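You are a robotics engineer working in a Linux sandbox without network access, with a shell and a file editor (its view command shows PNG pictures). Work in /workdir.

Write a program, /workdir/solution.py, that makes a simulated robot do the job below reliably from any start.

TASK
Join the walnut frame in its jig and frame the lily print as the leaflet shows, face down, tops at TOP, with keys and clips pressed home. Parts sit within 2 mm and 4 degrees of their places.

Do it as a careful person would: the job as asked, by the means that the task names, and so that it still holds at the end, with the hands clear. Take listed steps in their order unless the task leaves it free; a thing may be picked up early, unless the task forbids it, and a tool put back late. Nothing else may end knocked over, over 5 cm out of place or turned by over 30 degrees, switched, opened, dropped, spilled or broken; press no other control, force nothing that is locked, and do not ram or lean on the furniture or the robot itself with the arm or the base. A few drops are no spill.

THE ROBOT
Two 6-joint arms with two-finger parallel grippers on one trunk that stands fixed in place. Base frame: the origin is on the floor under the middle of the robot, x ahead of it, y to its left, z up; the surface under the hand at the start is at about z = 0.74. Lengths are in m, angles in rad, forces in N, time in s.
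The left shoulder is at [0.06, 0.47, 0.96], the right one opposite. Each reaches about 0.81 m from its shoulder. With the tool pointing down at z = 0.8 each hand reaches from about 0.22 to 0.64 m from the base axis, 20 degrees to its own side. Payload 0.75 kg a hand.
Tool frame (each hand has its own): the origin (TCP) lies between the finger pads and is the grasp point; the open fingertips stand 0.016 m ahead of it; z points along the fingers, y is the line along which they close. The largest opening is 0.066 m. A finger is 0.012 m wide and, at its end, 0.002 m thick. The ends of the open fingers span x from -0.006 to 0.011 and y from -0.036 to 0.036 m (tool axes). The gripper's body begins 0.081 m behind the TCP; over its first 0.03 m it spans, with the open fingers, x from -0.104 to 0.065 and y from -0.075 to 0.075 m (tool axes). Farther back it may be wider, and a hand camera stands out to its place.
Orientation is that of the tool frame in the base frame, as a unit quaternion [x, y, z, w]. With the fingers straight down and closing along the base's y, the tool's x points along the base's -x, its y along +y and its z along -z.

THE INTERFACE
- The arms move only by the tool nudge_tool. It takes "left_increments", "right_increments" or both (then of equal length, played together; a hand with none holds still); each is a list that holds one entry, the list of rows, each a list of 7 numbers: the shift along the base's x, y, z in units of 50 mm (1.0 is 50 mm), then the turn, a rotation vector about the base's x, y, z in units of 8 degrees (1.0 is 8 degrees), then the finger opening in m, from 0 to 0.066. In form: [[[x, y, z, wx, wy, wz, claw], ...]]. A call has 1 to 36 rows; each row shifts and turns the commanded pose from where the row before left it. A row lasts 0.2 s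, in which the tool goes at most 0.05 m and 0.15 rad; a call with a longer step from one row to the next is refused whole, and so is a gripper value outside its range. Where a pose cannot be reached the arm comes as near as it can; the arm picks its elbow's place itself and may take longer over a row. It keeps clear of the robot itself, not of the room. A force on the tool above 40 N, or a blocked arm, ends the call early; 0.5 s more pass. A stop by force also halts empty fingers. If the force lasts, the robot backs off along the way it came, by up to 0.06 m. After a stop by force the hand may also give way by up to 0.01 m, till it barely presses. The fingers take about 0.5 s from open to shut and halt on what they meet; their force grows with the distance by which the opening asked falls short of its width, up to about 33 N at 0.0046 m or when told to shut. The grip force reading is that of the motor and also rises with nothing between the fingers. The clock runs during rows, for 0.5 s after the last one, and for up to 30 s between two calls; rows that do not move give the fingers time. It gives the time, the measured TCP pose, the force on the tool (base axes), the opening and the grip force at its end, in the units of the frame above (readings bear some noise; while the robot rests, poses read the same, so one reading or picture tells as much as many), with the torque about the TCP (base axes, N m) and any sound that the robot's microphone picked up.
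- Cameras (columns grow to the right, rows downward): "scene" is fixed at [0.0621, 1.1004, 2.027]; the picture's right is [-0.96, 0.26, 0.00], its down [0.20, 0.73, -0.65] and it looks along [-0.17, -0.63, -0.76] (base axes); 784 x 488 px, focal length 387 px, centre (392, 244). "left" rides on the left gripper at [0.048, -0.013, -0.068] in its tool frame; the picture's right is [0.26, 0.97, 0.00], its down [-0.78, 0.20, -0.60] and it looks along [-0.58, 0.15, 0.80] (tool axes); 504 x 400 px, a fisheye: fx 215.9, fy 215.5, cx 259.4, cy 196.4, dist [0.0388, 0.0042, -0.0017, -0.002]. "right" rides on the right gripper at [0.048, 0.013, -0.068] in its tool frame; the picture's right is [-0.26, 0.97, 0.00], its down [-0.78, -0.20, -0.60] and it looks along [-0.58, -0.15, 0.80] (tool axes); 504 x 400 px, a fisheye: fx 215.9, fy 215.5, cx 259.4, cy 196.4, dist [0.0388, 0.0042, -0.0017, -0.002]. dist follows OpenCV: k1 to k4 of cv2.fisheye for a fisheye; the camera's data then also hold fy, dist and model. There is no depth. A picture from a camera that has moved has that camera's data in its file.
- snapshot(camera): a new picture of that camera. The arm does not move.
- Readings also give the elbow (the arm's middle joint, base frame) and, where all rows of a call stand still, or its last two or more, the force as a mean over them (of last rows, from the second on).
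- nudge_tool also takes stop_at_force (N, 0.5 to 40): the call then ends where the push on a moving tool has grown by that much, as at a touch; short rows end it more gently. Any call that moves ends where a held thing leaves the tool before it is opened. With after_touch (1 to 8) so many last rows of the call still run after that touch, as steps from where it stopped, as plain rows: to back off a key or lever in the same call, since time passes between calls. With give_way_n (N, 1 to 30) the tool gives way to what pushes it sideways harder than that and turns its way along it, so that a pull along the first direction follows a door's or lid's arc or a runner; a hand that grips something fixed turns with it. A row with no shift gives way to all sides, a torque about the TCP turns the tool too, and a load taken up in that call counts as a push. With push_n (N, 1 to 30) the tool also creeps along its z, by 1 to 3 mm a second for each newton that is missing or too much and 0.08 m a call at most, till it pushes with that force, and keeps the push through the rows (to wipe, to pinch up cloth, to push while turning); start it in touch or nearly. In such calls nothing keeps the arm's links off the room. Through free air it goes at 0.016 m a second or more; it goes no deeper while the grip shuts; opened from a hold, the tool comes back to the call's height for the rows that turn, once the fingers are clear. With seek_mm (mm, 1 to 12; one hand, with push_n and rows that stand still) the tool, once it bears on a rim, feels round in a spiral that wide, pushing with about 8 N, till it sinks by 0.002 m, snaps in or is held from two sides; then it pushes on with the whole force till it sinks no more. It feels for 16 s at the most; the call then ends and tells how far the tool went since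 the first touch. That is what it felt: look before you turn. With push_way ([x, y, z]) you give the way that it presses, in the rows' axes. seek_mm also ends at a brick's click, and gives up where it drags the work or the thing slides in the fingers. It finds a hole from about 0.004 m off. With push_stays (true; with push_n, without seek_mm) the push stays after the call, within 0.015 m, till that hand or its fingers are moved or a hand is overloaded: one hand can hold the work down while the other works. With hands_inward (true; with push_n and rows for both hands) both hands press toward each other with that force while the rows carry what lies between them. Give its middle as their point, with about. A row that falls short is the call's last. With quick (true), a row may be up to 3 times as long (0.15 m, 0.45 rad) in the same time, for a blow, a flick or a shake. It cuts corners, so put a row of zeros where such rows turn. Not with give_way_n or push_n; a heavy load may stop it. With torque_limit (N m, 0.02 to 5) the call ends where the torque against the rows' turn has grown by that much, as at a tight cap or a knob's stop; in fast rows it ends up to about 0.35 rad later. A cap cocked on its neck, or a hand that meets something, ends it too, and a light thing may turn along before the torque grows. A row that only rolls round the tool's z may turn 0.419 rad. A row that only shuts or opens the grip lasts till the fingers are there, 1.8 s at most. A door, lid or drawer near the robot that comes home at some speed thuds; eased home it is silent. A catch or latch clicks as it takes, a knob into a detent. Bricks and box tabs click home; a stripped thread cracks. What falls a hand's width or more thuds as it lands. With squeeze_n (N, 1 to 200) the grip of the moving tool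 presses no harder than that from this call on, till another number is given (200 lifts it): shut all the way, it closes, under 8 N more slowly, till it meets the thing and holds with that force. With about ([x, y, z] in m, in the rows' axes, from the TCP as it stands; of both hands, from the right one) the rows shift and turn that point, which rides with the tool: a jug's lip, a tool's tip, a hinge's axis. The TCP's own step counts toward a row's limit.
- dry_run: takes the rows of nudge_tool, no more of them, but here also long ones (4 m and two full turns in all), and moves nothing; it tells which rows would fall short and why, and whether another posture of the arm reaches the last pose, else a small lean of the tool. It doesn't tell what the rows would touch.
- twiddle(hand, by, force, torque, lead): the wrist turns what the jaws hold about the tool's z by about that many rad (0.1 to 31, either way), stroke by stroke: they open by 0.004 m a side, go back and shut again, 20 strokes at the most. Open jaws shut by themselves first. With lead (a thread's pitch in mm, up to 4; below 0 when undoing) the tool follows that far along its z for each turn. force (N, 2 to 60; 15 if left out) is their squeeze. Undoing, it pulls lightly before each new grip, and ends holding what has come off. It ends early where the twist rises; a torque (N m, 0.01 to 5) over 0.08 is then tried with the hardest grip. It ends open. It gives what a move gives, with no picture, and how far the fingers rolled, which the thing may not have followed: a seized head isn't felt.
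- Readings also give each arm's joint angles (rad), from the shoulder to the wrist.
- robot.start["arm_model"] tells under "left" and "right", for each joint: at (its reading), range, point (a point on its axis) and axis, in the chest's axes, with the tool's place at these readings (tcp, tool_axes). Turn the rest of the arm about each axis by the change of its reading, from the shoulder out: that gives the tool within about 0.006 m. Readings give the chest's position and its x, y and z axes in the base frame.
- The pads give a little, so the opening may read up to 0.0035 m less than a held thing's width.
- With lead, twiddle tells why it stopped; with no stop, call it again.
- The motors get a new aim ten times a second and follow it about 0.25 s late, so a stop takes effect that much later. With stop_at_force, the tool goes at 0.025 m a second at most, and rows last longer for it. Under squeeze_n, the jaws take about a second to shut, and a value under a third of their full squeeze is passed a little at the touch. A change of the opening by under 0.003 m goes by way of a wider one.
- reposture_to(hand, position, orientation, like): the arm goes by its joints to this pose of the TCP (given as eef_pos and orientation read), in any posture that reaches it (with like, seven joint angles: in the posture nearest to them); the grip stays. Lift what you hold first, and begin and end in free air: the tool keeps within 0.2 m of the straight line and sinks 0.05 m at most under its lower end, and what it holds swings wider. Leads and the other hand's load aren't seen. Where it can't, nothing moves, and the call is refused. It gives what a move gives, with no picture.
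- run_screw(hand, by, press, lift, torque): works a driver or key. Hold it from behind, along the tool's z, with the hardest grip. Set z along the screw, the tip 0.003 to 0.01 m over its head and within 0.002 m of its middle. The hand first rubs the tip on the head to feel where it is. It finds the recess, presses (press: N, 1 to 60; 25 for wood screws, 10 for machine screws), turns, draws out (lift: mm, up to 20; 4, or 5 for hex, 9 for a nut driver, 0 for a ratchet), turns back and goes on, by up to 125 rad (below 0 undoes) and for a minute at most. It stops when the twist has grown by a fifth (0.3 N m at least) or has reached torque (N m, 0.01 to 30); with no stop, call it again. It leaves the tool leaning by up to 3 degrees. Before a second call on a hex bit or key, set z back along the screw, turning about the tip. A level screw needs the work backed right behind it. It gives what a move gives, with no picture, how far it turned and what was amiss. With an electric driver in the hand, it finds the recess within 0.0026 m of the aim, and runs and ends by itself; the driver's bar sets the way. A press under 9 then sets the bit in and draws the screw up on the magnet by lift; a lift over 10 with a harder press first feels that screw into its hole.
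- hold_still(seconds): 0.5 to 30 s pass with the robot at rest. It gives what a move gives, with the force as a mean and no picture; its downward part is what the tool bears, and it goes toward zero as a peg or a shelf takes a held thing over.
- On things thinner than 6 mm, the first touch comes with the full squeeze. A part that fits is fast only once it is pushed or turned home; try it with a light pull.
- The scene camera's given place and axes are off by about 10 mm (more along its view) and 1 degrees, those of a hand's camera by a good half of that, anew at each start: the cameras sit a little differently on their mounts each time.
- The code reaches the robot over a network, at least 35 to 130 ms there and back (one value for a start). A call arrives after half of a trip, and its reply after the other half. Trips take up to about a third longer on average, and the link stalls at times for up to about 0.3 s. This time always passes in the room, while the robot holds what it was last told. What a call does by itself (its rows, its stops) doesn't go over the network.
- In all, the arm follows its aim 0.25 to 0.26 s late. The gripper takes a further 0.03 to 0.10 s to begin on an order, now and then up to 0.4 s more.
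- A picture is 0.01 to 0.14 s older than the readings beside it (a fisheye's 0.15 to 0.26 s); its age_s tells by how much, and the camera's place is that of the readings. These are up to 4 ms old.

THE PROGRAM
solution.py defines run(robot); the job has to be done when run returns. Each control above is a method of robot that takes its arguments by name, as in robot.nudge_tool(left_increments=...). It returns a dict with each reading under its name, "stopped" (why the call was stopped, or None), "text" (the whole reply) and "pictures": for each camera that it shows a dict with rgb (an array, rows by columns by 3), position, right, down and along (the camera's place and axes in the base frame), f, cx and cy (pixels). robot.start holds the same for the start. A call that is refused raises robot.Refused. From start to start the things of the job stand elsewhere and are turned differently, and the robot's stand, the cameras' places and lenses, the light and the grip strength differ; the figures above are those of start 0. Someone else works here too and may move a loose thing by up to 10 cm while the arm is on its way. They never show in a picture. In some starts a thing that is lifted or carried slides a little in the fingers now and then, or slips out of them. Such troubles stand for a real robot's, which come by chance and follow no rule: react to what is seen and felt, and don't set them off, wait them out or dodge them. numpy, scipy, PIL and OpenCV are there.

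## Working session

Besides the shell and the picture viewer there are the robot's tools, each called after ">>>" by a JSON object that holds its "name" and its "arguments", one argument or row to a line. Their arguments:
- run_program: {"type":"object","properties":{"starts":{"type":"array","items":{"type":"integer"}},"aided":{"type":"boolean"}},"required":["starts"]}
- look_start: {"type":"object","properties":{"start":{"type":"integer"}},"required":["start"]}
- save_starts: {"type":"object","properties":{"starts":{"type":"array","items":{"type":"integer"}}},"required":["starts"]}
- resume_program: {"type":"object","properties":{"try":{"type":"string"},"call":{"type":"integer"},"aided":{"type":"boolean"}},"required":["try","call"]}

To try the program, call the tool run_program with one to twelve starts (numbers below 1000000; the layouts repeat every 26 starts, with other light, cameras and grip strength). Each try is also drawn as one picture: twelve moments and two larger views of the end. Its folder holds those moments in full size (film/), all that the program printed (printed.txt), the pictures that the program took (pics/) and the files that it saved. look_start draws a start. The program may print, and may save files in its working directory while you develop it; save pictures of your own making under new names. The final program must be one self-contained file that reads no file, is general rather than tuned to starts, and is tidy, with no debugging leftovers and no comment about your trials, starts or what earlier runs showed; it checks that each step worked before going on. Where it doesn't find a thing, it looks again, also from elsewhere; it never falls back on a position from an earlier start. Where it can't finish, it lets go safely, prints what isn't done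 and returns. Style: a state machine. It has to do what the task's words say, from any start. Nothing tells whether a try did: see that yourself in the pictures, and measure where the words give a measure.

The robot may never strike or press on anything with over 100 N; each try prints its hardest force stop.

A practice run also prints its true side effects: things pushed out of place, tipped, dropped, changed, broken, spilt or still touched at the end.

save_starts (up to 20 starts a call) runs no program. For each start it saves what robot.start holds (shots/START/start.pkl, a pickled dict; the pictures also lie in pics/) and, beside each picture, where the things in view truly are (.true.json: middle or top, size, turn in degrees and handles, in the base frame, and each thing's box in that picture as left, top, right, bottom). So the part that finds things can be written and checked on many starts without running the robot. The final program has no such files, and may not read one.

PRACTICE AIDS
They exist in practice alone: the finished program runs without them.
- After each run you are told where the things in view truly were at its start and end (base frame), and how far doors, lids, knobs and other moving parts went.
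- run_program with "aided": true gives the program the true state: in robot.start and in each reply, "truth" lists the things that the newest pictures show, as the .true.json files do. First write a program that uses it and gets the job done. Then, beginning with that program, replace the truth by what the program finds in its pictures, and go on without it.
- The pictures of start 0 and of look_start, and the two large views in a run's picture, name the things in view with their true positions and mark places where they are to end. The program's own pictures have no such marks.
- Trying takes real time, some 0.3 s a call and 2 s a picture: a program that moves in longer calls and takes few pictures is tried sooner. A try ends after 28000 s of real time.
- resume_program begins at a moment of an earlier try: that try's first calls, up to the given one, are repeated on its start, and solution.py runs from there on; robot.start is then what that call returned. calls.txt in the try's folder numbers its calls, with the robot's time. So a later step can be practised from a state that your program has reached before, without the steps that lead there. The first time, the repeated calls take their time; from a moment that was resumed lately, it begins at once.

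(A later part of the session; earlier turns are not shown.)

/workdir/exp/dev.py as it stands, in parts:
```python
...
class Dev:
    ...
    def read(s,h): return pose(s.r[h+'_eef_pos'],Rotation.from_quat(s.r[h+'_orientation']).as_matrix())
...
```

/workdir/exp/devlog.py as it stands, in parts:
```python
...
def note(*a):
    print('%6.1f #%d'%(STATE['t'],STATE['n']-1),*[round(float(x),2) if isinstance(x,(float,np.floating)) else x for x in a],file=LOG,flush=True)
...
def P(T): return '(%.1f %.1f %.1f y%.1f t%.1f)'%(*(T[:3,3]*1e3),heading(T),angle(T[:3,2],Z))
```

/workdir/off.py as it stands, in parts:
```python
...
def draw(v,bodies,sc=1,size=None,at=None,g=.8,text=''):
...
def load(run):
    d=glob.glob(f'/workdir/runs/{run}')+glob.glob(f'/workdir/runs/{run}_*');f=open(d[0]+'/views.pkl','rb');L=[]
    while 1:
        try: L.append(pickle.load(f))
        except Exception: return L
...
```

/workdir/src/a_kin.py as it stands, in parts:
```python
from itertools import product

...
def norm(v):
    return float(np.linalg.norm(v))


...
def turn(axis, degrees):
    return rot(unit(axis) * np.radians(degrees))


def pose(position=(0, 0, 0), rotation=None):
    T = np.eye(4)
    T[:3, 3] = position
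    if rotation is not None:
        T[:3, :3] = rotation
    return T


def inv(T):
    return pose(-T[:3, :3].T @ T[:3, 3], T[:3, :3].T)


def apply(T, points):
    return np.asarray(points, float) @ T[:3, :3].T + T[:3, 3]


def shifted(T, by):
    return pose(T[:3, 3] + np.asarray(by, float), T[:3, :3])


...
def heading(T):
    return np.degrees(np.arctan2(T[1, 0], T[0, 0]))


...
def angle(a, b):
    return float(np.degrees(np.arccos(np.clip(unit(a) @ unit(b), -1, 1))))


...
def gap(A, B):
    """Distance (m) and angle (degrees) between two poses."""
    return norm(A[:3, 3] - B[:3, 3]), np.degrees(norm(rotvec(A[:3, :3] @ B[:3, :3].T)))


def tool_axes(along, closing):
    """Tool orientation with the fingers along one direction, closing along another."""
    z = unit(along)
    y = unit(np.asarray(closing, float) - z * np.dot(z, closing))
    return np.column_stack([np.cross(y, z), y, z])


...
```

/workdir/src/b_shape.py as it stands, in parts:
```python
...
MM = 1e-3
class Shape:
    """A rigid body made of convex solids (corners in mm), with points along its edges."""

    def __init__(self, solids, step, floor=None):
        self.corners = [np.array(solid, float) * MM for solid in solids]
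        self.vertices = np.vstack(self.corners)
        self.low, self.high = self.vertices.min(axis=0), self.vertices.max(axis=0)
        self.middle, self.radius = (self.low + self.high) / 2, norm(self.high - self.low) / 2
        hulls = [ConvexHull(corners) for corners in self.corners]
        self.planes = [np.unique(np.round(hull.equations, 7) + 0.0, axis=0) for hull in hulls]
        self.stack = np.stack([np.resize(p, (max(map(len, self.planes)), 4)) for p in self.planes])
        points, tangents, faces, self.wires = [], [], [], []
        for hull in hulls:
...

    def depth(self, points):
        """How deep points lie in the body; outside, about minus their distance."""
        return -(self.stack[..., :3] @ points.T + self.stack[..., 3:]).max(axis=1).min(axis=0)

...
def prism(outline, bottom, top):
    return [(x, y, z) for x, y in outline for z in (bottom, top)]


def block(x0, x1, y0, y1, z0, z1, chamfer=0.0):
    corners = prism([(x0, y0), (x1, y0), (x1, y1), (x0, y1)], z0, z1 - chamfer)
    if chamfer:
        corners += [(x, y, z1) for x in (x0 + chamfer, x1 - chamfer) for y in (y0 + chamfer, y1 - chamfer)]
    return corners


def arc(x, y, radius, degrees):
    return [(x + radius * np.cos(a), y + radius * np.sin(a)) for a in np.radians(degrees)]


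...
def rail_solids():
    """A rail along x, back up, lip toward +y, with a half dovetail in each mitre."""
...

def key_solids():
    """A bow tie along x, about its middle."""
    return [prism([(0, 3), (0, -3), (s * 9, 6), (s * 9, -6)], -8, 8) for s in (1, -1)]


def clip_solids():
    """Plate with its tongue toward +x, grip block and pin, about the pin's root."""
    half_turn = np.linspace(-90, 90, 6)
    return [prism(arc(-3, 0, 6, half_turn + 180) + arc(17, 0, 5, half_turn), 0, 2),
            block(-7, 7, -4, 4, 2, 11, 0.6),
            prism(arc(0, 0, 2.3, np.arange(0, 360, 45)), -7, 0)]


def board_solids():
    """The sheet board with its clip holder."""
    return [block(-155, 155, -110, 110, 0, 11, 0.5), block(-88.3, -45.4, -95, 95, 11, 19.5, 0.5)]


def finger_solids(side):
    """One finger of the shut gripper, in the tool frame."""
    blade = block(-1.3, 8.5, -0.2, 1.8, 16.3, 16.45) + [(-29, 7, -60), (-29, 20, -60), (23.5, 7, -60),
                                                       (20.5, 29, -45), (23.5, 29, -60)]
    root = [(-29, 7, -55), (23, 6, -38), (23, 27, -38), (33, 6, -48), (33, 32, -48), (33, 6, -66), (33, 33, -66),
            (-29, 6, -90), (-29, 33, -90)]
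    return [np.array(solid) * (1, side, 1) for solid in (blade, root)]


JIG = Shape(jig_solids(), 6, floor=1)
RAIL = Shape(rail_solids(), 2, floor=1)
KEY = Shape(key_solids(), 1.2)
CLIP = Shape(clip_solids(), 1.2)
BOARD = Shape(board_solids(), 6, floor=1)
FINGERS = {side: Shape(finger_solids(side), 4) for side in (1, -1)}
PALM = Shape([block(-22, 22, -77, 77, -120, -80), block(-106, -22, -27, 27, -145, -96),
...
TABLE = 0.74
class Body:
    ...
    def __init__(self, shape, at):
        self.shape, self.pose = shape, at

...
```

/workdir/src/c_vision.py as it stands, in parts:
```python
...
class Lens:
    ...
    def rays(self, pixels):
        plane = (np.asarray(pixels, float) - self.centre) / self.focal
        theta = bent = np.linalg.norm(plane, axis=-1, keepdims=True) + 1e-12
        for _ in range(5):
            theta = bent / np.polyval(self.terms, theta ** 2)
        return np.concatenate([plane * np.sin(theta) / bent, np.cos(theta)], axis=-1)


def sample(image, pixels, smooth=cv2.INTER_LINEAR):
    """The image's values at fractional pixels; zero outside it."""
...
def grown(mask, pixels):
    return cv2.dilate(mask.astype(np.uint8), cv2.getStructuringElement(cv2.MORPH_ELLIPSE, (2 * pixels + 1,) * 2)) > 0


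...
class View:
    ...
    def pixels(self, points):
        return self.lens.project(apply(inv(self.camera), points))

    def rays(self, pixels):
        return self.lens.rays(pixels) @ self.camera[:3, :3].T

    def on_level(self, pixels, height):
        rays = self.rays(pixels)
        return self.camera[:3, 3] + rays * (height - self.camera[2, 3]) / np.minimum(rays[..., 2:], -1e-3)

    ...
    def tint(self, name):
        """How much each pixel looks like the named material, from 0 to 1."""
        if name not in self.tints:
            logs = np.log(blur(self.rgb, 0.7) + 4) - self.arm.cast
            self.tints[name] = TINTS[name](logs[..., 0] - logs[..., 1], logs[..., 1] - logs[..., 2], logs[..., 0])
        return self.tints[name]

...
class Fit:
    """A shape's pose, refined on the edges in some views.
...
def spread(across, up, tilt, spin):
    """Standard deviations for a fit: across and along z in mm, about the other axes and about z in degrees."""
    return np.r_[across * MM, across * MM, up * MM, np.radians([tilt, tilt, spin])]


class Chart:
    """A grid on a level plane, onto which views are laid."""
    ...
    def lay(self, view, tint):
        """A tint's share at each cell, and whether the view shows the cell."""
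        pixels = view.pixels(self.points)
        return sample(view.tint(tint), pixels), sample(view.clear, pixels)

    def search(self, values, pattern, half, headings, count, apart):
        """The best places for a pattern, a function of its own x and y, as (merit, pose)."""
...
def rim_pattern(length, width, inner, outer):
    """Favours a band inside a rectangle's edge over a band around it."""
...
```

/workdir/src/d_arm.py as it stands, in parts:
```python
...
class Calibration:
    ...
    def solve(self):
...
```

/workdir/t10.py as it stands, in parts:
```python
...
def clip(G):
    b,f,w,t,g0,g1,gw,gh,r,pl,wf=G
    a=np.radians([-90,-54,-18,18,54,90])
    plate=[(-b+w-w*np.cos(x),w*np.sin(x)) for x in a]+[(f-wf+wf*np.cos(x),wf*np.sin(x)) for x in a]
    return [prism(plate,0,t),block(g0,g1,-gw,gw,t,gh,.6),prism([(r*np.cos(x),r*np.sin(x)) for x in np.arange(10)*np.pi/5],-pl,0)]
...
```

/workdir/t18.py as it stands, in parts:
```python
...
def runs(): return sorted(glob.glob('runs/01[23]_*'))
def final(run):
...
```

View /workdir/v/a.png

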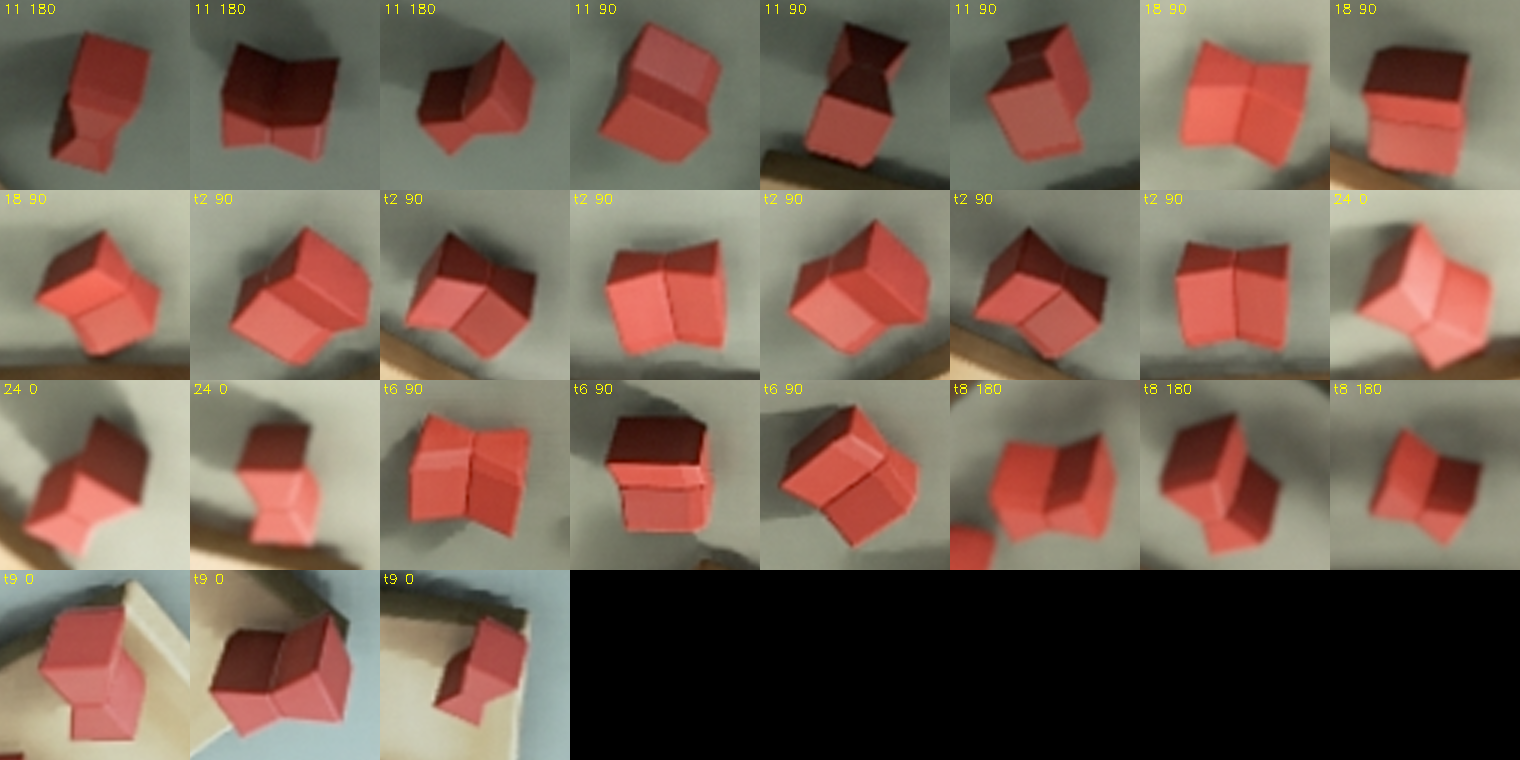

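```bash
cd /workdir && cat > src/f_find.py <<'E'


# ---------------------------------------------------------- finding things

def patches(view, tint, level, least=25):
    """The patches of a tint that cover some mm2 at a height, as (place, mask)."""
    mask = (view.tint(tint) * view.clear > 0.5).astype(np.uint8)
    cores = cv2.morphologyEx(mask, cv2.MORPH_OPEN, np.ones((3, 3), np.uint8))
    count, labels = cv2.connectedComponents(grown(cores, 2).astype(np.uint8))
    found = []
    for label in range(1, count):
        patch = (labels == label) & (mask > 0)
        place = view.on_level(view.lens.grid[patch].mean(axis=0), level)
        area = patch.sum() * (norm(place - view.camera[:3, 3]) / view.lens.focal[0] / MM) ** 2
        if least < area < 2000:
            found.append((place, patch))
    return found


def crossing(eyes, rays, guess):
    """The point nearest to some rays; the guess settles what they leave open."""
    across = [np.eye(3) - np.outer(ray, ray) for ray in rays] + [0.003 * np.eye(3)]
    return np.linalg.solve(sum(across), sum(A @ point for A, point in zip(across, [*eyes, guess])))


def all_turns(directions=160, rolls=24):
    heights = (np.arange(directions) + 0.5) / directions * 2 - 1
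    return Rotation.from_euler("ZYZ", [(2.39996 * n, np.arccos(height), (roll + n * 0.38) * 2 * np.pi / rolls)
                                       for n, height in enumerate(heights) for roll in range(rolls)]).as_matrix()


TURNS = all_turns()


def likeness(shape, turns, view, patch, middle, cell=1.5 * MM, size=32):
    """How well the shape's silhouette, in each of some orientations, matches a patch."""
    sight = tool_axes(middle - view.camera[:3, 3], view.camera[:3, 1])[:, :2]
    centre = view.camera[:3, 3] + view.rays(view.lens.grid[patch].mean(axis=0)) * norm(middle - view.camera[:3, 3])
    steps = (np.arange(size) + 0.5 - size / 2) * cell
    grid = np.stack(np.meshgrid(steps, steps, indexing="ij"), axis=-1).reshape(-1, 2)
    seen = sample(patch.astype(np.float32), view.pixels(centre + grid @ sight.T))
    spots = shape.surface.astype(np.float32) @ (turns.transpose(0, 2, 1) @ sight / cell).astype(np.float32)
    spots -= spots.mean(axis=1, keepdims=True)
    for _ in range(2):
        cells = np.clip(spots + size / 2, 0, size - 1).astype(np.int16)
        drawn = np.zeros((len(turns), size * size), np.float32)
        np.put_along_axis(drawn, cells[..., 0] * size + cells[..., 1], 1, axis=1)
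        area = drawn.sum(axis=1)
        spots -= (drawn @ grid / cell / area[:, None])[:, None].astype(np.float32)
    shared = drawn @ seen
    return shared / (area + seen.sum() - shared)


def find_small_part(shape, views, near, hiders=()):
    """Fits of a key or clip that lies in any orientation near a point, the best first."""
    sights = []
    for view in views:
        off = [(angle(place - view.camera[:3, 3], near - view.camera[:3, 3]), patch)
               for place, patch in patches(view, shape.tint, near[2])]
        degrees, patch = min(off, key=lambda pair: pair[0], default=(90, None))
        if np.radians(degrees) * norm(near - view.camera[:3, 3]) < 0.02:
            sights.append((view, patch))
    if len(sights) < min(2, len(views)):
        return []
    views = [view for view, _ in sights]
    middle = crossing([view.camera[:3, 3] for view in views],
                      [view.rays(view.lens.grid[patch].mean(axis=0)) for view, patch in sights], near)
    merits = np.concatenate([sum(likeness(shape, turns, view, patch, middle) for view, patch in sights)
                             for turns in np.array_split(TURNS, 16)])
    fits = []
    for _ in range(8):
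        R = TURNS[merits.argmax()]
        merits[np.einsum("nij,ij->n", TURNS, R) > 1 + 2 * np.cos(np.radians(30))] = 0
        fit = Fit(shape, pose(middle - R @ shape.surface.mean(axis=0), R), views, spread(4, 4, 15, 15),
                  (4, 4, 3, 2, 2, 1.5, 1.5), hiders, shape.tint)
        fit.likeness = np.mean([likeness(shape, fit.pose[None, :3, :3], view, patch, middle) for view, patch in sights])
        fits.append(fit)
    return sorted(fits, key=lambda fit: -fit.score - fit.likeness)
E
python3 - <<'E'
import re
s=open('/workdir/src/b_shape.py').read()
s=s.replace('''    def __init__(self, solids, step, floor=None):
        self.corners''','''    def __init__(self, solids, step, floor=None, tint=None):
        self.tint = tint
        self.corners''')
s=s.replace('''    def depth(self, points):
''','''    @cached_property
    def surface(self):
        """Points a millimetre apart just under the surface of a small body."""
        grid = np.stack(np.meshgrid(*[np.linspace(a + 0.5 * MM, b - 0.5 * MM, round((b - a) / (1.1 * MM)))
                                      for a, b in zip(self.low, self.high)]), axis=-1).reshape(-1, 3)
        depth = self.depth(grid)
        return grid[(depth > 0.1 * MM) & (depth < 1.3 * MM)]

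    def depth(self, points):
''')
s=s.replace('KEY = Shape(key_solids(), 1.2)','KEY = Shape(key_solids(), 1.2, tint="red")').replace('CLIP = Shape(clip_solids(), 1.2)','CLIP = Shape(clip_solids(), 1.2, tint="brass")').replace('RAIL = Shape(rail_solids(), 2, floor=1)','RAIL = Shape(rail_solids(), 2, floor=1, tint="walnut")')
open('/workdir/src/b_shape.py','w').write(s)
s=open('/workdir/src/a_kin.py').read()
s=s.replace('from itertools import product','from functools import cached_property\nfrom itertools import product')
open('/workdir/src/a_kin.py','w').write(s)
E
cat > t21.py <<'E'
from t18 import *
def groups(kind):
    G=[]
    for run in runs():
        L,TR,J=final(run);g={}
        for e in L:
            t=e['tag']
            if isinstance(t,dict) and kind in t['name']: g.setdefault(tuple(t['centre']),(run[-2:],t,[]))[2].append(view(e))
        G+=g.values()
    return G
if __name__=='__main__':
    kind=sys.argv[1];S=KEY if kind=='key' else CLIP;ims=[];out=[];print(len(S.surface))
    for r,t,V in groups(kind):
        t0=time.time();F=find_small_part(S,V,np.array(t['centre']))
        if not F: print(r,t,'none');out.append(None);continue
        f=F[0];o=[g for g in F if gap(g.pose,f.pose)[1]>20][:1];out.append(f.pose)
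        note(r,len(V),t['tilt'],(t['yaw']+(45 if kind=='key' else 90)+180)%360-180,'|',P(f.pose).split(' y')[1],((apply(f.pose,S.middle)-t['centre'])*1e3).round(1),f.score,f.likeness,[(round(g.score,2),round(float(g.likeness),2)) for g in o],time.time()-t0)
        ims+=[draw(v,[(S,f.pose)],2,125,text=r+' %d'%t['tilt']) for v in V[:2]]
    grid(ims,12);pickle.dump(out,open(kind+'poses.pkl','wb'))
E
python3 t21.py clip
```

```text
944
t1 3 125 -151.0 | 10.1 t131.7) [ 3.5 -3.9 -1. ] 0.43 0.51 [(0.35, 0.53)] 0.72
t1 2 17 -71.0 | -75.6 t14.9) [ 3.  -0.2 -0.8] 0.62 0.84 [(0.39, 0.74)] 0.5
t1 3 0 0.0 | 0.1 t1.5) [ 3.7 -0.3  0.9] 0.57 0.83 [(0.43, 0.77)] 0.75
t3 3 100 157.0 | -33.2 t99.8) [1.  0.1 0.8] 0.57 0.66 [(0.39, 0.57)] 0.73
t3 3 17 159.0 | 161.5 t17.8) [-1.  -0.1  1.8] 0.52 0.87 [(0.46, 0.83)] 0.73
t3 3 17 -36.0 | -34.8 t17.2) [ 0.5 -0.2 -0.1] 0.51 0.84 [(0.36, 0.71)] 0.73
t3 3 0 1.0 | 2.0 t2.8) [ 0.2 -0.1  1.5] 0.6 0.82 [(0.43, 0.78)] 0.74
11 2 100 -61.0 | 130.1 t100.7) [-1.4 -0.4  3.5] 0.59 0.55 [(0.43, 0.52)] 0.48
11 3 0 1.0 | 1.2 t1.1) [-0.7  0.6  2. ] 0.56 0.84 [(0.44, 0.8)] 0.75
13 3 100 -55.0 | 111.9 t95.8) [1.7 1.5 2.6] 0.52 0.84 [(0.41, 0.8)] 0.72
13 3 7 -146.0 | -146.0 t1.1) [ 3.2 -0.1  1.3] 0.53 0.82 [(0.42, 0.69)] 0.77
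13 2 100 70.0 | -110.7 t54.8) [ 3.  -1.1 -0.2] 0.59 0.8 [(0.47, 0.86)] 0.47
13 2 17 -64.0 | -68.8 t15.4) [ 3.1 -0.8 -0.1] 0.52 0.82 [(0.46, 0.71)] 0.5
18 3 45 100.0 | 102.4 t46.4) [ 4.6 -1.2 -0.4] 0.45 0.63 [(0.37, 0.57)] 0.74
18 1 100 -110.0 | 67.4 t99.3) [ 6.6  0.3 -2. ] 0.52 0.7 [(0.5, 0.68)] 0.25
18 2 100 102.0 | -92.3 t102.6) [-0.1  0.1  0.7] 0.4 0.54 [(0.39, 0.54)] 0.5
t2 3 17 -51.0 | -50.7 t18.3) [3.8 1.6 1. ] 0.51 0.72 [(0.41, 0.63)] 0.73
t2 2 4 132.0 | 131.8 t0.9) [ 1.8 -0.6  0.9] 0.56 0.82 [(0.43, 0.7)] 0.5
t2 3 0 -2.0 | -1.1 t2.0) [ 1.2 -0.   2. ] 0.64 0.83 [(0.41, 0.78)] 0.73
24 3 180 -88.0 | 94.4 t177.1) [1.9 0.1 2. ] 0.53 0.83 [(0.43, 0.84)] 0.75
24 3 4 153.0 | 152.7 t1.9) [ 1.2 -0.7  1.4] 0.53 0.73 [(0.35, 0.67)] 0.74
24 2 17 72.0 | 72.1 t17.7) [ 1.7 -1.8  1.3] 0.63 0.69 [(0.4, 0.63)] 0.45
24 3 4 82.0 | 85.8 t8.0) [ 0.9 -0.8  0.3] 0.46 0.77 [(0.37, 0.72)] 0.68
t6 2 32 -21.0 | -30.5 t28.2) [ 1.8  0.9 -0.2] 0.52 0.69 [(0.42, 0.68)] 0.46
t6 2 3 -170.0 | -169.5 t0.7) [-0.3 -1.7  0.6] 0.6 0.86 [(0.52, 0.76)] 0.48
t6 3 17 30.0 | 30.7 t16.5) [-0.1 -1.8 -0.2] 0.54 0.73 [(0.37, 0.67)] 0.69
t6 3 0 0.0 | -0.7 t1.8) [-0.3 -0.1  0.9] 0.6 0.88 [(0.42, 0.83)] 0.72
t8 3 17 -60.0 | -62.6 t15.5) [2.4 1.  1.8] 0.5 0.79 [(0.36, 0.74)] 0.68
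t8 2 17 39.0 | 40.0 t15.9) [ 4.9 -0.9 -2.1] 0.55 0.71 [(0.42, 0.71)] 0.5
t8 3 0 0.0 | 1.2 t3.1) [2.8 0.1 2. ] 0.53 0.81 [(0.36, 0.79)] 0.74
t9 3 10 147.0 | 146.6 t10.2) [1.  0.3 1.1] 0.58 0.78 [(0.39, 0.69)] 0.78
t9 2 4 -145.0 | -143.9 t10.2) [ 3.6  0.1 -1. ] 0.53 0.71 [(0.39, 0.71)] 0.54
t9 3 45 -104.0 | -106.5 t44.9) [ 1.2  0.8 -0.4] 0.57 0.74 [(0.4, 0.65)] 0.78
```

View /workdir/v/a.png

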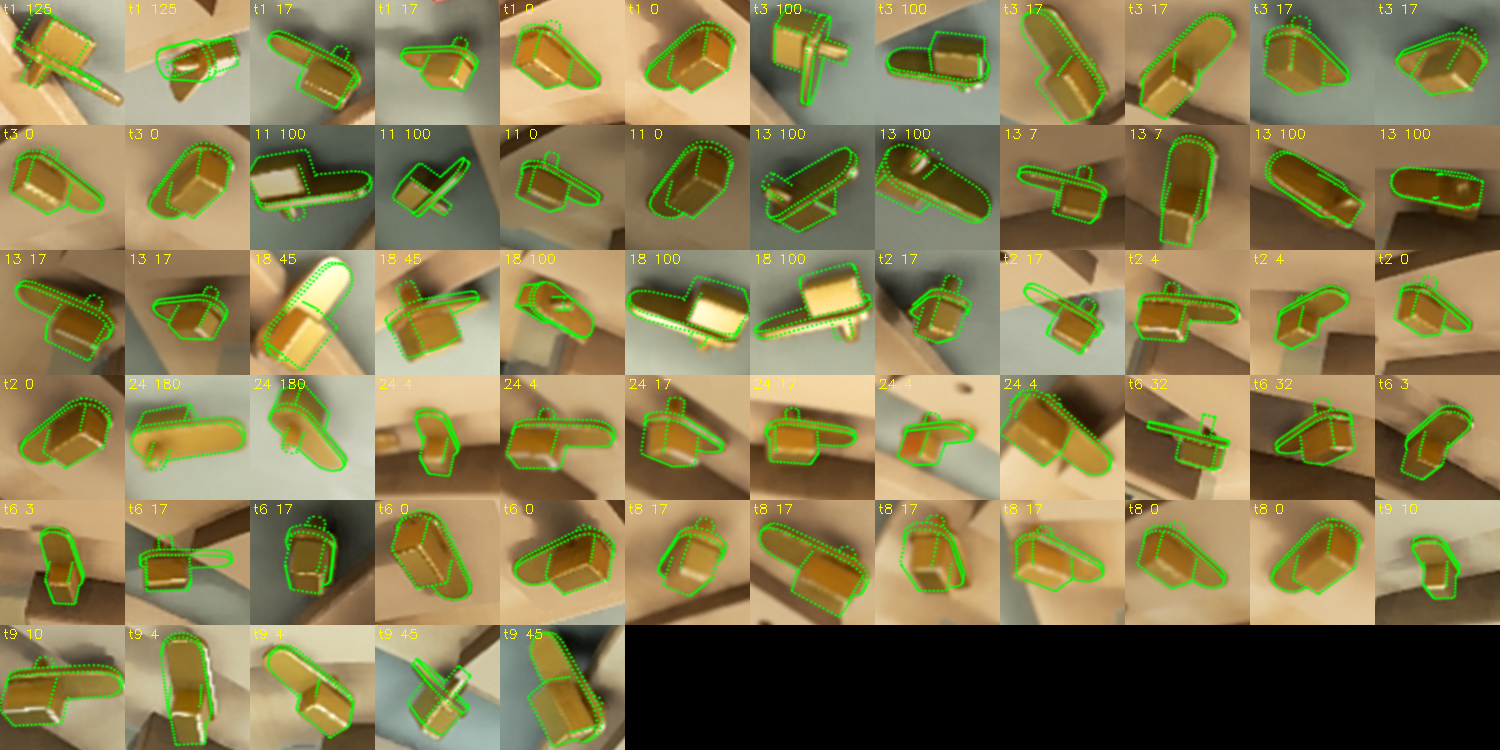

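```bash
cd /workdir && python3 t21.py key | cut -c1-110 && cat > t22.py <<'E'
from t21 import *
kind=sys.argv[1]
G=groups(kind);PS=pickle.load(open(kind+'poses.pkl','rb'))
def clip(p):
    q=np.linspace(0,90,4)
    ol=arc(p['rear']+p['r1'],p['w1']-p['r1'],p['r1'],q+90)+arc(p['tip']-p['r2'],p['w2']-p['r2'],p['r2'],q);ol+=[(x,-y) for x,y in ol]
    c=np.arange(0,360,45)
    return [prism(ol,0,p['t']),block(p['x0'],p['x1'],-p['bw'],p['bw'],p['t'],p['top'],p['ch']),prism(arc(p['px'],0,p['pr'],c),-p['pl']+p['tl'],0)+[(x,y,-p['pl']) for x,y in arc(p['px'],0,p['tr'],c)]]
def key(p):
    return [prism([(0,p['w']),(0,-p['w']),(s*p['l'],p['e']),(s*p['l'],-p['e'])],-p['h']+p['ch'],p['h'])+[(x,y*k,-p['h']) for x,y in((0,p['w']-p['iw']),(s*(p['l']-p['il']),p['e']-p['ie'])) for k in(1,-1)] for s in(1,-1)]
if kind=='clip':
    p=dict(rear=-9,r1=4,w1=6,tip=22,r2=5,w2=5.5,t=2,x0=-7,x1=7,bw=4,top=11,ch=.6,px=0,pr=2.4,pl=7,tl=2,tr=1.5);mk=clip;tint='brass'
    D=[[V,T] for (r,t,V),T in zip(G,PS) if T is not None and len(V)>1 and abs(angle(T[:3,2],Z)-t['tilt'])<6.5]
else:
    p=dict(l=9,e=6,w=3,h=8,ch=2.5,il=.8,ie=.8,iw=.5);mk=key;tint='red';D=[]
    S=Shape(mk(p),1.2)
    for (r,t,V),T in zip(G,PS):
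        fs=[Fit(S,T@pose(rotation=turn(X,a)),V,spread(4,4,15,15),(2,2,1.5,1.5),tint=tint) for a in(0,180)]
        note(r,t['tilt'],[(round(angle(f.pose[:3,2],Z)),round(f.score,3),round(f.support)) for f in fs])
        D.append([V,max(fs,key=lambda f:f.score-abs(angle(f.pose[:3,2],Z)-t['tilt'])//60).pose])
def ev(p,keep=False):
    S=Shape(mk(p),1.2);fs=[Fit(S,T,V,spread(4,4,15,15),(2,1.5) if not keep else (2,2,1.5,1.5),tint=tint) for V,T in D]
    if keep:
        for d,f in zip(D,fs): d[1]=f.pose
    return np.mean([f.score for f in fs])
for st in(.5,.3,.15):
    for k in p:
        c=[p[k]+i*st for i in(-2,-1,0,1,2)];c=[x for x in c if k in('rear','x0','px') or x>.05]
        s=[ev({**p,k:x}) for x in c];p[k]=round(c[int(np.argmax(s))],2);b=ev(p,True)
    print(p,round(b,3),flush=True)
E
(OMP_NUM_THREADS=1 python3 t22.py clip > /tmp/c.txt &) ; OMP_NUM_THREADS=1 python3 t22.py key; sleep 100; cat /tmp/c.txt
```

```text
1036
t1 3 0 166.0 | 165.6 t177.3) [ 7.7  0.7 -2. ] 0.67 0.8 [(0.67, 0.8)] 0.76
t3 3 0 1.0 | -179.0 t177.8) [ 2.5 -0.1 -0.8] 0.72 0.83 [(0.72, 0.83)] 0.86
11 3 180 48.0 | -42.3 t177.3) [ 2.9  0.7 -0.9] 0.62 0.86 [(0.6, 0.86)] 0.84
11 3 90 131.0 | -36.4 t91.0) [ 1.2 -0.8 -1.9] 0.71 0.87 [(0.71, 0.87)] 0.89
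11 3 0 14.0 | 14.2 t177.1) [1.6 0.1 0.2] 0.62 0.87 [(0.62, 0.87)] 0.83
13 3 0 95.0 | -85.9 t177.0) [ 5.1  0.9 -0.1] 0.74 0.9 [(0.74, 0.9)] 0.86
18 3 90 -106.0 | -151.0 t90.3) [ 3.6  0.  -0.2] 0.61 0.9 [(0.61, 0.9)] 0.8
t2 3 90 -38.0 | -82.8 t91.2) [ 4.6  0.6 -0.9] 0.69 0.9 [(0.69, 0.9)] 0.79
t2 3 90 126.0 | 81.1 t88.9) [ 3.4 -0.5 -1. ] 0.71 0.9 [(0.71, 0.9)] 0.76
t2 3 0 -167.0 | -166.8 t177.9) [ 4.7  1.1 -0.4] 0.74 0.85 [(0.74, 0.85)] 0.83
24 3 0 17.0 | 17.7 t2.5) [2.7 0.4 0.3] 0.64 0.87 [(0.64, 0.87)] 0.81
t6 3 90 -106.0 | 27.8 t90.0) [ 1.1 -1.1 -1.6] 0.72 0.92 [(0.72, 0.92)] 0.8
t6 3 0 8.0 | -171.6 t178.1) [ 2.4  0.  -1.6] 0.64 0.83 [(0.64, 0.83)] 0.82
t8 3 180 149.0 | -120.9 t177.7) [ 3.3 -1.4  0. ] 0.44 0.65 [(0.44, 0.65)] 0.87
t8 3 0 -118.0 | 62.1 t5.2) [ 2.4 -1.5  1.6] 0.51 0.64 [(0.5, 0.64)] 0.86
t9 3 0 154.0 | 154.5 t1.9) [ 2.7  0.6 -0.6] 0.68 0.87 [(0.68, 0.87)] 0.82
t1 0 [(173, 0.543, 184), (1, 0.611, 202)]
t3 0 [(175, 0.609, 203), (1, 0.835, 285)]
11 180 [(179, 0.737, 255), (4, 0.6, 205)]
11 90 [(93, 0.57, 194), (90, 0.815, 275)]
11 0 [(175, 0.523, 176), (1, 0.729, 248)]
13 0 [(174, 0.663, 225), (2, 0.858, 279)]
18 90 [(94, 0.593, 201), (90, 0.721, 234)]
t2 90 [(95, 0.674, 228), (90, 0.797, 275)]
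t2 90 [(90, 0.82, 284), (95, 0.601, 204)]
t2 0 [(175, 0.64, 213), (1, 0.823, 278)]
24 0 [(1, 0.642, 213), (175, 0.552, 189)]
t6 90 [(91, 0.758, 257), (91, 0.704, 229)]
t6 0 [(175, 0.654, 224), (1, 0.706, 244)]
t8 180 [(179, 0.805, 282), (3, 0.583, 202)]
t8 0 [(2, 0.676, 233), (174, 0.416, 146)]
t9 0 [(1, 0.76, 256), (174, 0.583, 197)]
{'l': 9.0, 'e': 6.0, 'w': 3.0, 'h': 8.0, 'ch': 3.0, 'il': 0.8, 'ie': 1.3, 'iw': 1.0} 0.771
{'l': 9.0, 'e': 6.0, 'w': 3.0, 'h': 8.0, 'ch': 3.3, 'il': 0.8, 'ie': 1.0, 'iw': 1.0} 0.776
{'l': 9.0, 'e': 6.0, 'w': 3.0, 'h': 7.85, 'ch': 3.0, 'il': 0.8, 'ie': 1.0, 'iw': 0.85} 0.781
{'rear': -8.0, 'r1': 4.0, 'w1': 5.5, 'tip': 23.0, 'r2': 4.5, 'w2': 5.0, 't': 2.0, 'x0': -6.5, 'x1': 6.5, 'bw': 3.5, 'top': 11.0, 'ch': 0.6, 'px': -1.0, 'pr': 2.4, 'pl': 7.0, 'tl': 2.5, 'tr': 1.5} 0.628
{'rear': -7.7, 'r1': 3.4, 'w1': 5.5, 'tip': 22.7, 'r2': 3.9, 'w2': 5.0, 't': 2.0, 'x0': -6.5, 'x1': 6.5, 'bw': 3.8, 'top': 11.0, 'ch': 0.3, 'px': -1.0, 'pr': 2.4, 'pl': 7.0, 'tl': 2.2, 'tr': 1.5} 0.649
{'rear': -7.55, 'r1': 3.4, 'w1': 5.65, 'tip': 23.0, 'r2': 3.75, 'w2': 5.0, 't': 2.15, 'x0': -6.5, 'x1': 6.65, 'bw': 3.65, 'top': 11.15, 'ch': 0.3, 'px': -0.7, 'pr': 2.55, 'pl': 7.0, 'tl': 2.35, 'tr': 1.2} 0.658
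```

```bash
cd /workdir && python3 - <<'E'
s=open('/workdir/src/b_shape.py').read()
a=s.index('def key_solids');b=s.index('def board_solids')
s=s[:a]+'''def key_solids():
    """A bow tie along x, about its middle, with a lead-in at its foot."""
    return [prism([(0, 3), (0, -3), (s * 9, 6), (s * 9, -6)], -5, 8)
            + [(0, 2.1, -8), (0, -2.1, -8), (s * 8.2, 5, -8), (s * 8.2, -5, -8)] for s in (1, -1)]


def clip_solids():
    """Plate with its tongue toward +x, grip block and pin, about the pin's root."""
    quarter, ring = np.linspace(0, 90, 4), np.arange(0, 360, 45)
    half = arc(-3.5, 2.3, 3.4, quarter + 90) + arc(20, 1.2, 3.8, quarter)
    return [prism(half + [(x, -y) for x, y in half], 0, 2.1), block(-5.7, 7.4, -3.7, 3.7, 2.1, 11.1),
            prism(arc(0, 0, 2.5, ring), -4.6, 0) + [(x, y, -7) for x, y in arc(0, 0, 1.3, ring)]]


'''+s[b:]
open('/workdir/src/b_shape.py','w').write(s)
E
cat >> src/f_find.py <<'E'


def fit_rail(guess, views, hiders=()):
    """A rail's fit; it may lie either way round, and lean to either side."""
    starts = [guess @ pose(RAIL.middle, turn(Z, spin) @ turn(X, roll)) @ pose(-RAIL.middle)
              for spin in (0, 180) for roll in (0, -18, 18)]
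    fits = [Fit(RAIL, T, views, spread(10, 10, 10, 5), (6, 4, 3, 2), hiders, RAIL.tint, slack=MM) for T in starts]
    fits = [Fit(RAIL, fit.pose, views, spread(10, 10, 10, 5), (3, 2, 1.5, 1.5), hiders, RAIL.tint, slack=MM)
            for fit in sorted(fits, key=lambda fit: -fit.score)[:3]]
    return max(fits, key=lambda fit: fit.score)


def rail_guesses(views, middle, taken):
    """Poses at which long walnut shapes lie on the bench, apart from where the taken bodies are."""
    chart = Chart([*middle[:2], TABLE + 0.024], 0.42, 0.004)
    shares, seen = np.array([chart.lay(view, RAIL.tint) for view in views]).swapaxes(0, 1)
    walnut = ((shares * seen).sum(axis=0) / (seen.sum(axis=0) + 0.2)) ** 2
    for shape, T in taken:
        local = apply(inv(T), chart.points)[..., :2]
        walnut[((local > shape.low[:2]) & (local < shape.high[:2])).all(axis=-1)] = 0

    def pattern(x, y):
        out = np.maximum(np.abs(x) - 0.095, np.abs(y) - 0.017)
        return (out <= 0) / np.sum(out <= 0) - 0.6 * (np.abs(out - 0.009) < 0.005) / np.sum(np.abs(out - 0.009) < 0.005)

    found = chart.search(walnut, pattern, 0.115, np.arange(-90, 90, 3), 7, (0.12, 0.028))
    return [T @ pose(-RAIL.middle) for merit, T in found if merit > 0.2]
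E
cat > t23.py <<'E'
from t18 import *
ims=[]
for run in runs():
    L,TR,J=final(run);V=[view(e) for e in L if e['hand']=='right' and e['tag']=='survey']
    if not V: continue
    taken=[(JIG,J),(Shape([block(-900,-215,-900,900,0,1)],900),J),(Shape([block(225,900,-900,900,0,1)],900),J),(Shape([block(-900,900,-900,-600,0,1)],900),J)]
    t0=time.time();G=rail_guesses(V,J[:3,3]+[0,-.25,0],taken);t1=time.time();F=[fit_rail(g,V) for g in G];note(run,len(V),len(G),t1-t0,time.time()-t1)
    R=[t for t in TR if 'rail' in t['name']]
    for f in F:
        m=apply(f.pose,RAIL.middle);t=min(R,key=lambda t:norm(m-t['centre']))
        note('   ',f.score,f.count,((m-t['centre'])*1e3).round(1),(heading(f.pose)-t['yaw']+180)%360-180,angle(f.pose[:3,2],Z),t['tilt'])
    ims+=[draw(v,[(RAIL,f.pose) for f in F],.75) for v in (V[0],V[3])]
grid(ims,4)
E
python3 t23.py
```

```text
runs/012_start1 5 7 0.15 2.25
    0.68 1550 [-4.3 -0.9 -3.1] -0.44 6.67 8
    0.76 1942 [-2.6 -1.3 -1.5] 0.11 1.82 0
    0.71 1539 [-1.6 -1.  -2.3] -0.26 1.43 0
    0.7 992 [-2.  -1.1 -1.6] -0.23 1.48 0
    0.22 1821 [ 38.6 -14.6   0.1] -93.72 36.74 0
    0.17 1779 [24.7 23.   2.3] 51.5 4.28 0
    0.25 1379 [-34.2  37.4   0.1] -133.59 2.45 0
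runs/012_start3 5 7 0.15 2.33
    0.76 1710 [-2.4 -0.9 -1.2] -0.36 2.05 0
    0.75 1529 [-1.7 -1.  -0.9] -0.37 0.98 0
    0.71 1442 [-2.4 -1.5 -1.1] -0.3 2.59 0
    0.73 1010 [-1.6 -0.3 -1.7] -0.22 1.96 0
    0.24 1534 [ 1.  27.   6.1] 152.45 12.93 0
    0.25 1210 [-9.1 27.8  8. ] 26.27 11.64 0
    0.2 1654 [-20.1 -39.5   6.9] 142.13 4.99 0
runs/013_start11 5 7 0.16 2.24
    0.78 1596 [-3.3 -2.9 -1.7] 0.24 1.8 0
    0.73 1872 [-3.6 -1.9 -0.1] 0.32 0.79 0
    0.75 1368 [-2.5 -2.4 -2.5] 0.19 2.5 0
    0.76 1143 [-3.2 -2.4 -3.2] 0.29 2.32 0
    0.26 1351 [  7.5 -28.8   1.8] -26.63 18.52 0
    0.22 1353 [-4.1 23.3 -0.1] 151.78 10.17 0
    0.33 1340 [-117.8  -18.1   -0.3] 0.52 2.69 0
runs/013_start13 5 7 0.15 2.22
    0.78 1714 [-0.6 -1.6 -1.4] -0.44 5.08 5
    0.71 1607 [-1.1 -1.5 -1.1] -0.29 1.64 0
    0.69 1243 [-0.2 -1.4 -1.9] -0.05 0.73 0
    0.74 1140 [-0.9 -0.8 -2.2] 0.06 1.38 0
    0.2 1602 [-2.3 26.4  5.9] -153.93 15.33 0
    0.23 1933 [-39.6 -38.3   2.5] -46.21 4.36 0
    0.25 1327 [-46.2 -41.1   4.1] 30.63 32.34 0
runs/013_start2 5 7 0.15 2.33
    0.77 1436 [ 0.1 -0.3 -0.9] 0.18 18.93 13
    0.77 1700 [-0.2 -0.7 -0.8] 0.49 1.76 0
    0.69 1481 [-0.4 -0.2 -0.7] 0.45 0.23 0
    0.75 1352 [-0.6 -0.5  0. ] 0.09 1.66 0
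    0.25 1409 [  3.2 -29.   -0.1] -24.85 13.19 0
    0.25 1597 [-7.9 29.8  6.9] 28.98 4.58 0
    0.29 1465 [108.6  16.7  -1.8] -179.53 15.32 13
runs/013_start24 5 7 0.15 2.26
    0.67 1523 [-1.1 -2.  -2.1] -0.03 1.48 0
    0.67 1992 [-1.3 -2.6 -2.5] 0.13 3.98 4
    0.69 1444 [-1.  -1.7 -2.8] -0.13 0.71 0
    0.67 769 [-2.4 -4.2  3.5] -0.74 28.75 28
    0.18 1807 [-74.1 -35.8  -1.7] 107.69 8.91 0
    0.19 1773 [-38.6 -21.   -7.6] 72.22 7.92 0
    0.19 1738 [  0.2 -38.   -5.3] 32.04 12.09 0
runs/013_start6 5 7 0.14 2.0
    0.76 1756 [-0.9 -3.3 -3. ] 0.17 2.7 0
    0.75 1493 [ 0.3 -1.4 -1.5] 0.04 2.93 0
    0.74 980 [-0.1 -0.7 -1. ] -0.05 2.14 0
    0.77 1167 [ 0.  -0.3 -1.5] 0.09 0.37 0
    0.27 899 [ 15.8 -21.7  -8.7] -23.68 16.58 0
    0.3 1022 [13.  29.6  3. ] -29.62 22.81 0
    0.16 1356 [-73.2 -26.6  14.9] 87.63 25.59 0
runs/013_start8 5 7 0.15 2.22
    0.62 1561 [-0.7 -0.  -1. ] 0.09 3.66 5
    0.64 1343 [-0.7  0.5 -1.5] -0.33 0.42 0
    0.69 1322 [-0.2 -0.3 -0.6] -0.14 0.6 0
    0.7 1249 [-0.3 -0.2 -1.7] 0.09 0.52 0
    0.21 1268 [  1.5 -30.    6.1] 154.57 4.6 0
    0.16 1728 [-40.6 -24.9   6.3] 70.7 12.33 0
    0.26 1182 [20.1 43.8  4.5] 139.85 30.98 0
runs/013_start9 5 7 0.17 2.49
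    0.64 1611 [-1.2 -0.3 -2.8] -0.07 5.34 5
    0.76 1709 [-1.  -0.7 -2.4] -0.2 1.84 0
    0.72 1399 [-1.2 -0.1 -2. ] -0.27 0.72 0
    0.84 1189 [-1.1 -0.7 -1.8] -0.24 22.92 23
    0.26 1375 [ -6.3 -28.2   7.7] -23.37 14.97 0
    0.23 1844 [ 46.4 -78.3  12.4] -98.78 34.42 0
    0.26 1631 [90.8 80.5  5. ] -179.33 5.22 5
```

```bash
cd /workdir && python3 - <<'E'
s=open('/workdir/src/b_shape.py').read()
a=s.index('def board_solids');b=s.index('def finger_solids')
s=s[:a]+'''SLOTS = (2, 65, 129.5)


def board_solids():
    """The sheet board with its clip holder and the ribs of its three slots."""
    ribs = [block(slot + side - 4, slot + side + 4, -60, 60, 11, 33, 0.5) for slot in SLOTS for side in (-6, 6)]
    return [block(-155, 155, -110, 110, 0, 11, 0.5), block(-88.3, -45.4, -95, 95, 11, 19.5, 0.5)] + ribs


def sheet(thickness):
    """A sheet lying face down, its top toward -x."""
    return Shape([block(-79.5, 79.5, -79.5, 79.5, -thickness / 2, thickness / 2)], 3)


'''+s[b:]
s=s.replace('FINGERS = {side','PANE, PRINT, BACK = sheet(2), sheet(3), sheet(3.5)\nFINGERS = {side')
open('/workdir/src/b_shape.py','w').write(s)
E
cat > t24.py <<'E'
from t18 import *
ims=[]
def racked(B): return [(S,B@pose([x*MM,0,.0905],turn(Y,90))) for S,x in zip((PANE,PRINT,BACK),SLOTS)]
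for run in runs():
    L,TR,J=final(run);V=[view(e) for e in L if e['hand']=='left' and e['tag']=='survey']
    t0=time.time();ch=Chart(J[:3,3]+[0,.3,.011],.42,.007);w,k=np.array([ch.lay(v,'wood') for v in V]).swapaxes(0,1);val=((2*w-1)*k).sum(0)/(k.sum(0)+.5)
    val[np.abs(apply(inv(J),ch.points)[...,1])<.14]=0;val[apply(inv(J),ch.points)[...,0]<-.22]=-1
    F=ch.search(val,rim_pattern(.31,.22,.03,.02),.23,np.arange(-45,45,5),2,.03)
    fs=[Fit(BOARD,shifted(T,-Z*.011),V,spread(20,5,2,5),(9,6,4,3,2,1.5),racked(shifted(T,-Z*.011))[1:],slack=MM) for m,T in F];f=max(fs,key=lambda f:f.score)
    tb=[t for t in TR if 'sheet board' in t['name']][0];R=racked(f.pose)
    S=[Fit(s,T,V,spread(5,2,3,1),(5,3,2,1.5,1.5),[(BOARD,f.pose)]+[r for r in R[1:] if r[0] is not s],axes=T,slack=MM) for s,T in R]
    note(run,len(V),[(round(m,2),round(g.score,2)) for (m,_),g in zip(F,fs)],((f.pose[:2,3]-tb['centre'][:2])*1e3).round(1),heading(f.pose)-tb['yaw']-90,[(round(g.score,2),((g.pose[:3,3]-[t for t in TR if n in t['name']][0]['centre'])*1e3).round(1)) for g,n in zip(S,('pane','print','back'))],time.time()-t0)
    if run[-2:] in('t2','11'): ims+=[draw(v,[(BOARD,f.pose)]+[(r[0],g.pose) for r,g in zip(R,S)],2,(750,500),at=f.pose[:3,3]+[.04,0,.06]) for v in V[-2:]]
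grid(ims,2)
E
python3 t24.py
```

```text
runs/012_start1 6 [(0.91, 0.72), (0.79, 0.39)] [3.1 0.1] -0.04 [(0.71, array([ 3.7,  0.3, -0.3])), (0.84, array([ 5. , -1.2, -1.7])), (0.75, array([ 3. , -1.3, -1.7]))] 0.3
runs/012_start3 6 [(1.11, 0.7), (0.81, 0.36)] [-0.3 -0.3] -0.19 [(0.64, array([ 2.4, -1. , -0.1])), (0.8, array([ 2. , -1.4, -1.7])), (0.77, array([ 0.4, -0.9, -0.8]))] 0.31
runs/013_start11 6 [(1.05, 0.68), (0.89, 0.33)] [-0.5  0.1] -0.47 [(0.69, array([0.3, 0.4, 0.6])), (0.8, array([ 2.6, -0.6, -1.7])), (0.73, array([-2.3, -0.1, -0. ]))] 0.3
runs/013_start13 6 [(1.03, 0.71), (0.82, 0.5)] [1.3 0.6] 0.15 [(0.64, array([ 1. , -0.1,  0.9])), (0.78, array([ 2.8, -1. , -0.7])), (0.79, array([ 0.4,  0.5, -0.1]))] 0.29
runs/013_start18 6 [(1.08, 0.7), (0.94, 0.41)] [ 0.8 -0.3] -0.07 [(0.65, array([2.3, 0.1, 0.6])), (0.8, array([ 3.8, -1.5, -1.4])), (0.76, array([ 2.4, -1.1, -1.1]))] 0.3
runs/013_start2 6 [(1.04, 0.73), (0.89, 0.45)] [ 1.4 -0.5] 0.22 [(0.73, array([ 2.2, -0.6,  0.9])), (0.81, array([ 4.3, -1.3, -1.1])), (0.71, array([ 0.7, -0.9, -0.7]))] 0.27
runs/013_start24 6 [(1.0, 0.66), (0.86, 0.39)] [1.2 0.2] -0.03 [(0.67, array([ 2.6, -0.5,  0.8])), (0.75, array([ 3.6, -1.3, -0.9])), (0.61, array([-1.2, -0.5, -2.1]))] 0.27
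runs/013_start6 6 [(1.08, 0.72), (0.83, 0.36)] [0.7 0.4] -0.09 [(0.76, array([ 1.5, -0.3, -0.6])), (0.85, array([ 2.2, -0.8, -1.7])), (0.76, array([ 0.2, -0.7, -1.8]))] 0.27
runs/013_start8 6 [(1.04, 0.66), (0.88, 0.42)] [1.2 0.7] 0.05 [(0.58, array([1.9, 0.9, 1.4])), (0.73, array([ 3.5, -1.1, -0.3])), (0.7, array([ 1.7, -0.4,  0.4]))] 0.26
runs/013_start9 6 [(1.13, 0.69), (0.92, 0.37)] [0.1 0. ] 0.11 [(0.67, array([-0. ,  0.2,  0.9])), (0.8, array([ 2.2, -0.9, -1.2])), (0.8, array([ 0.3, -0.3, -1.5]))] 0.26
```

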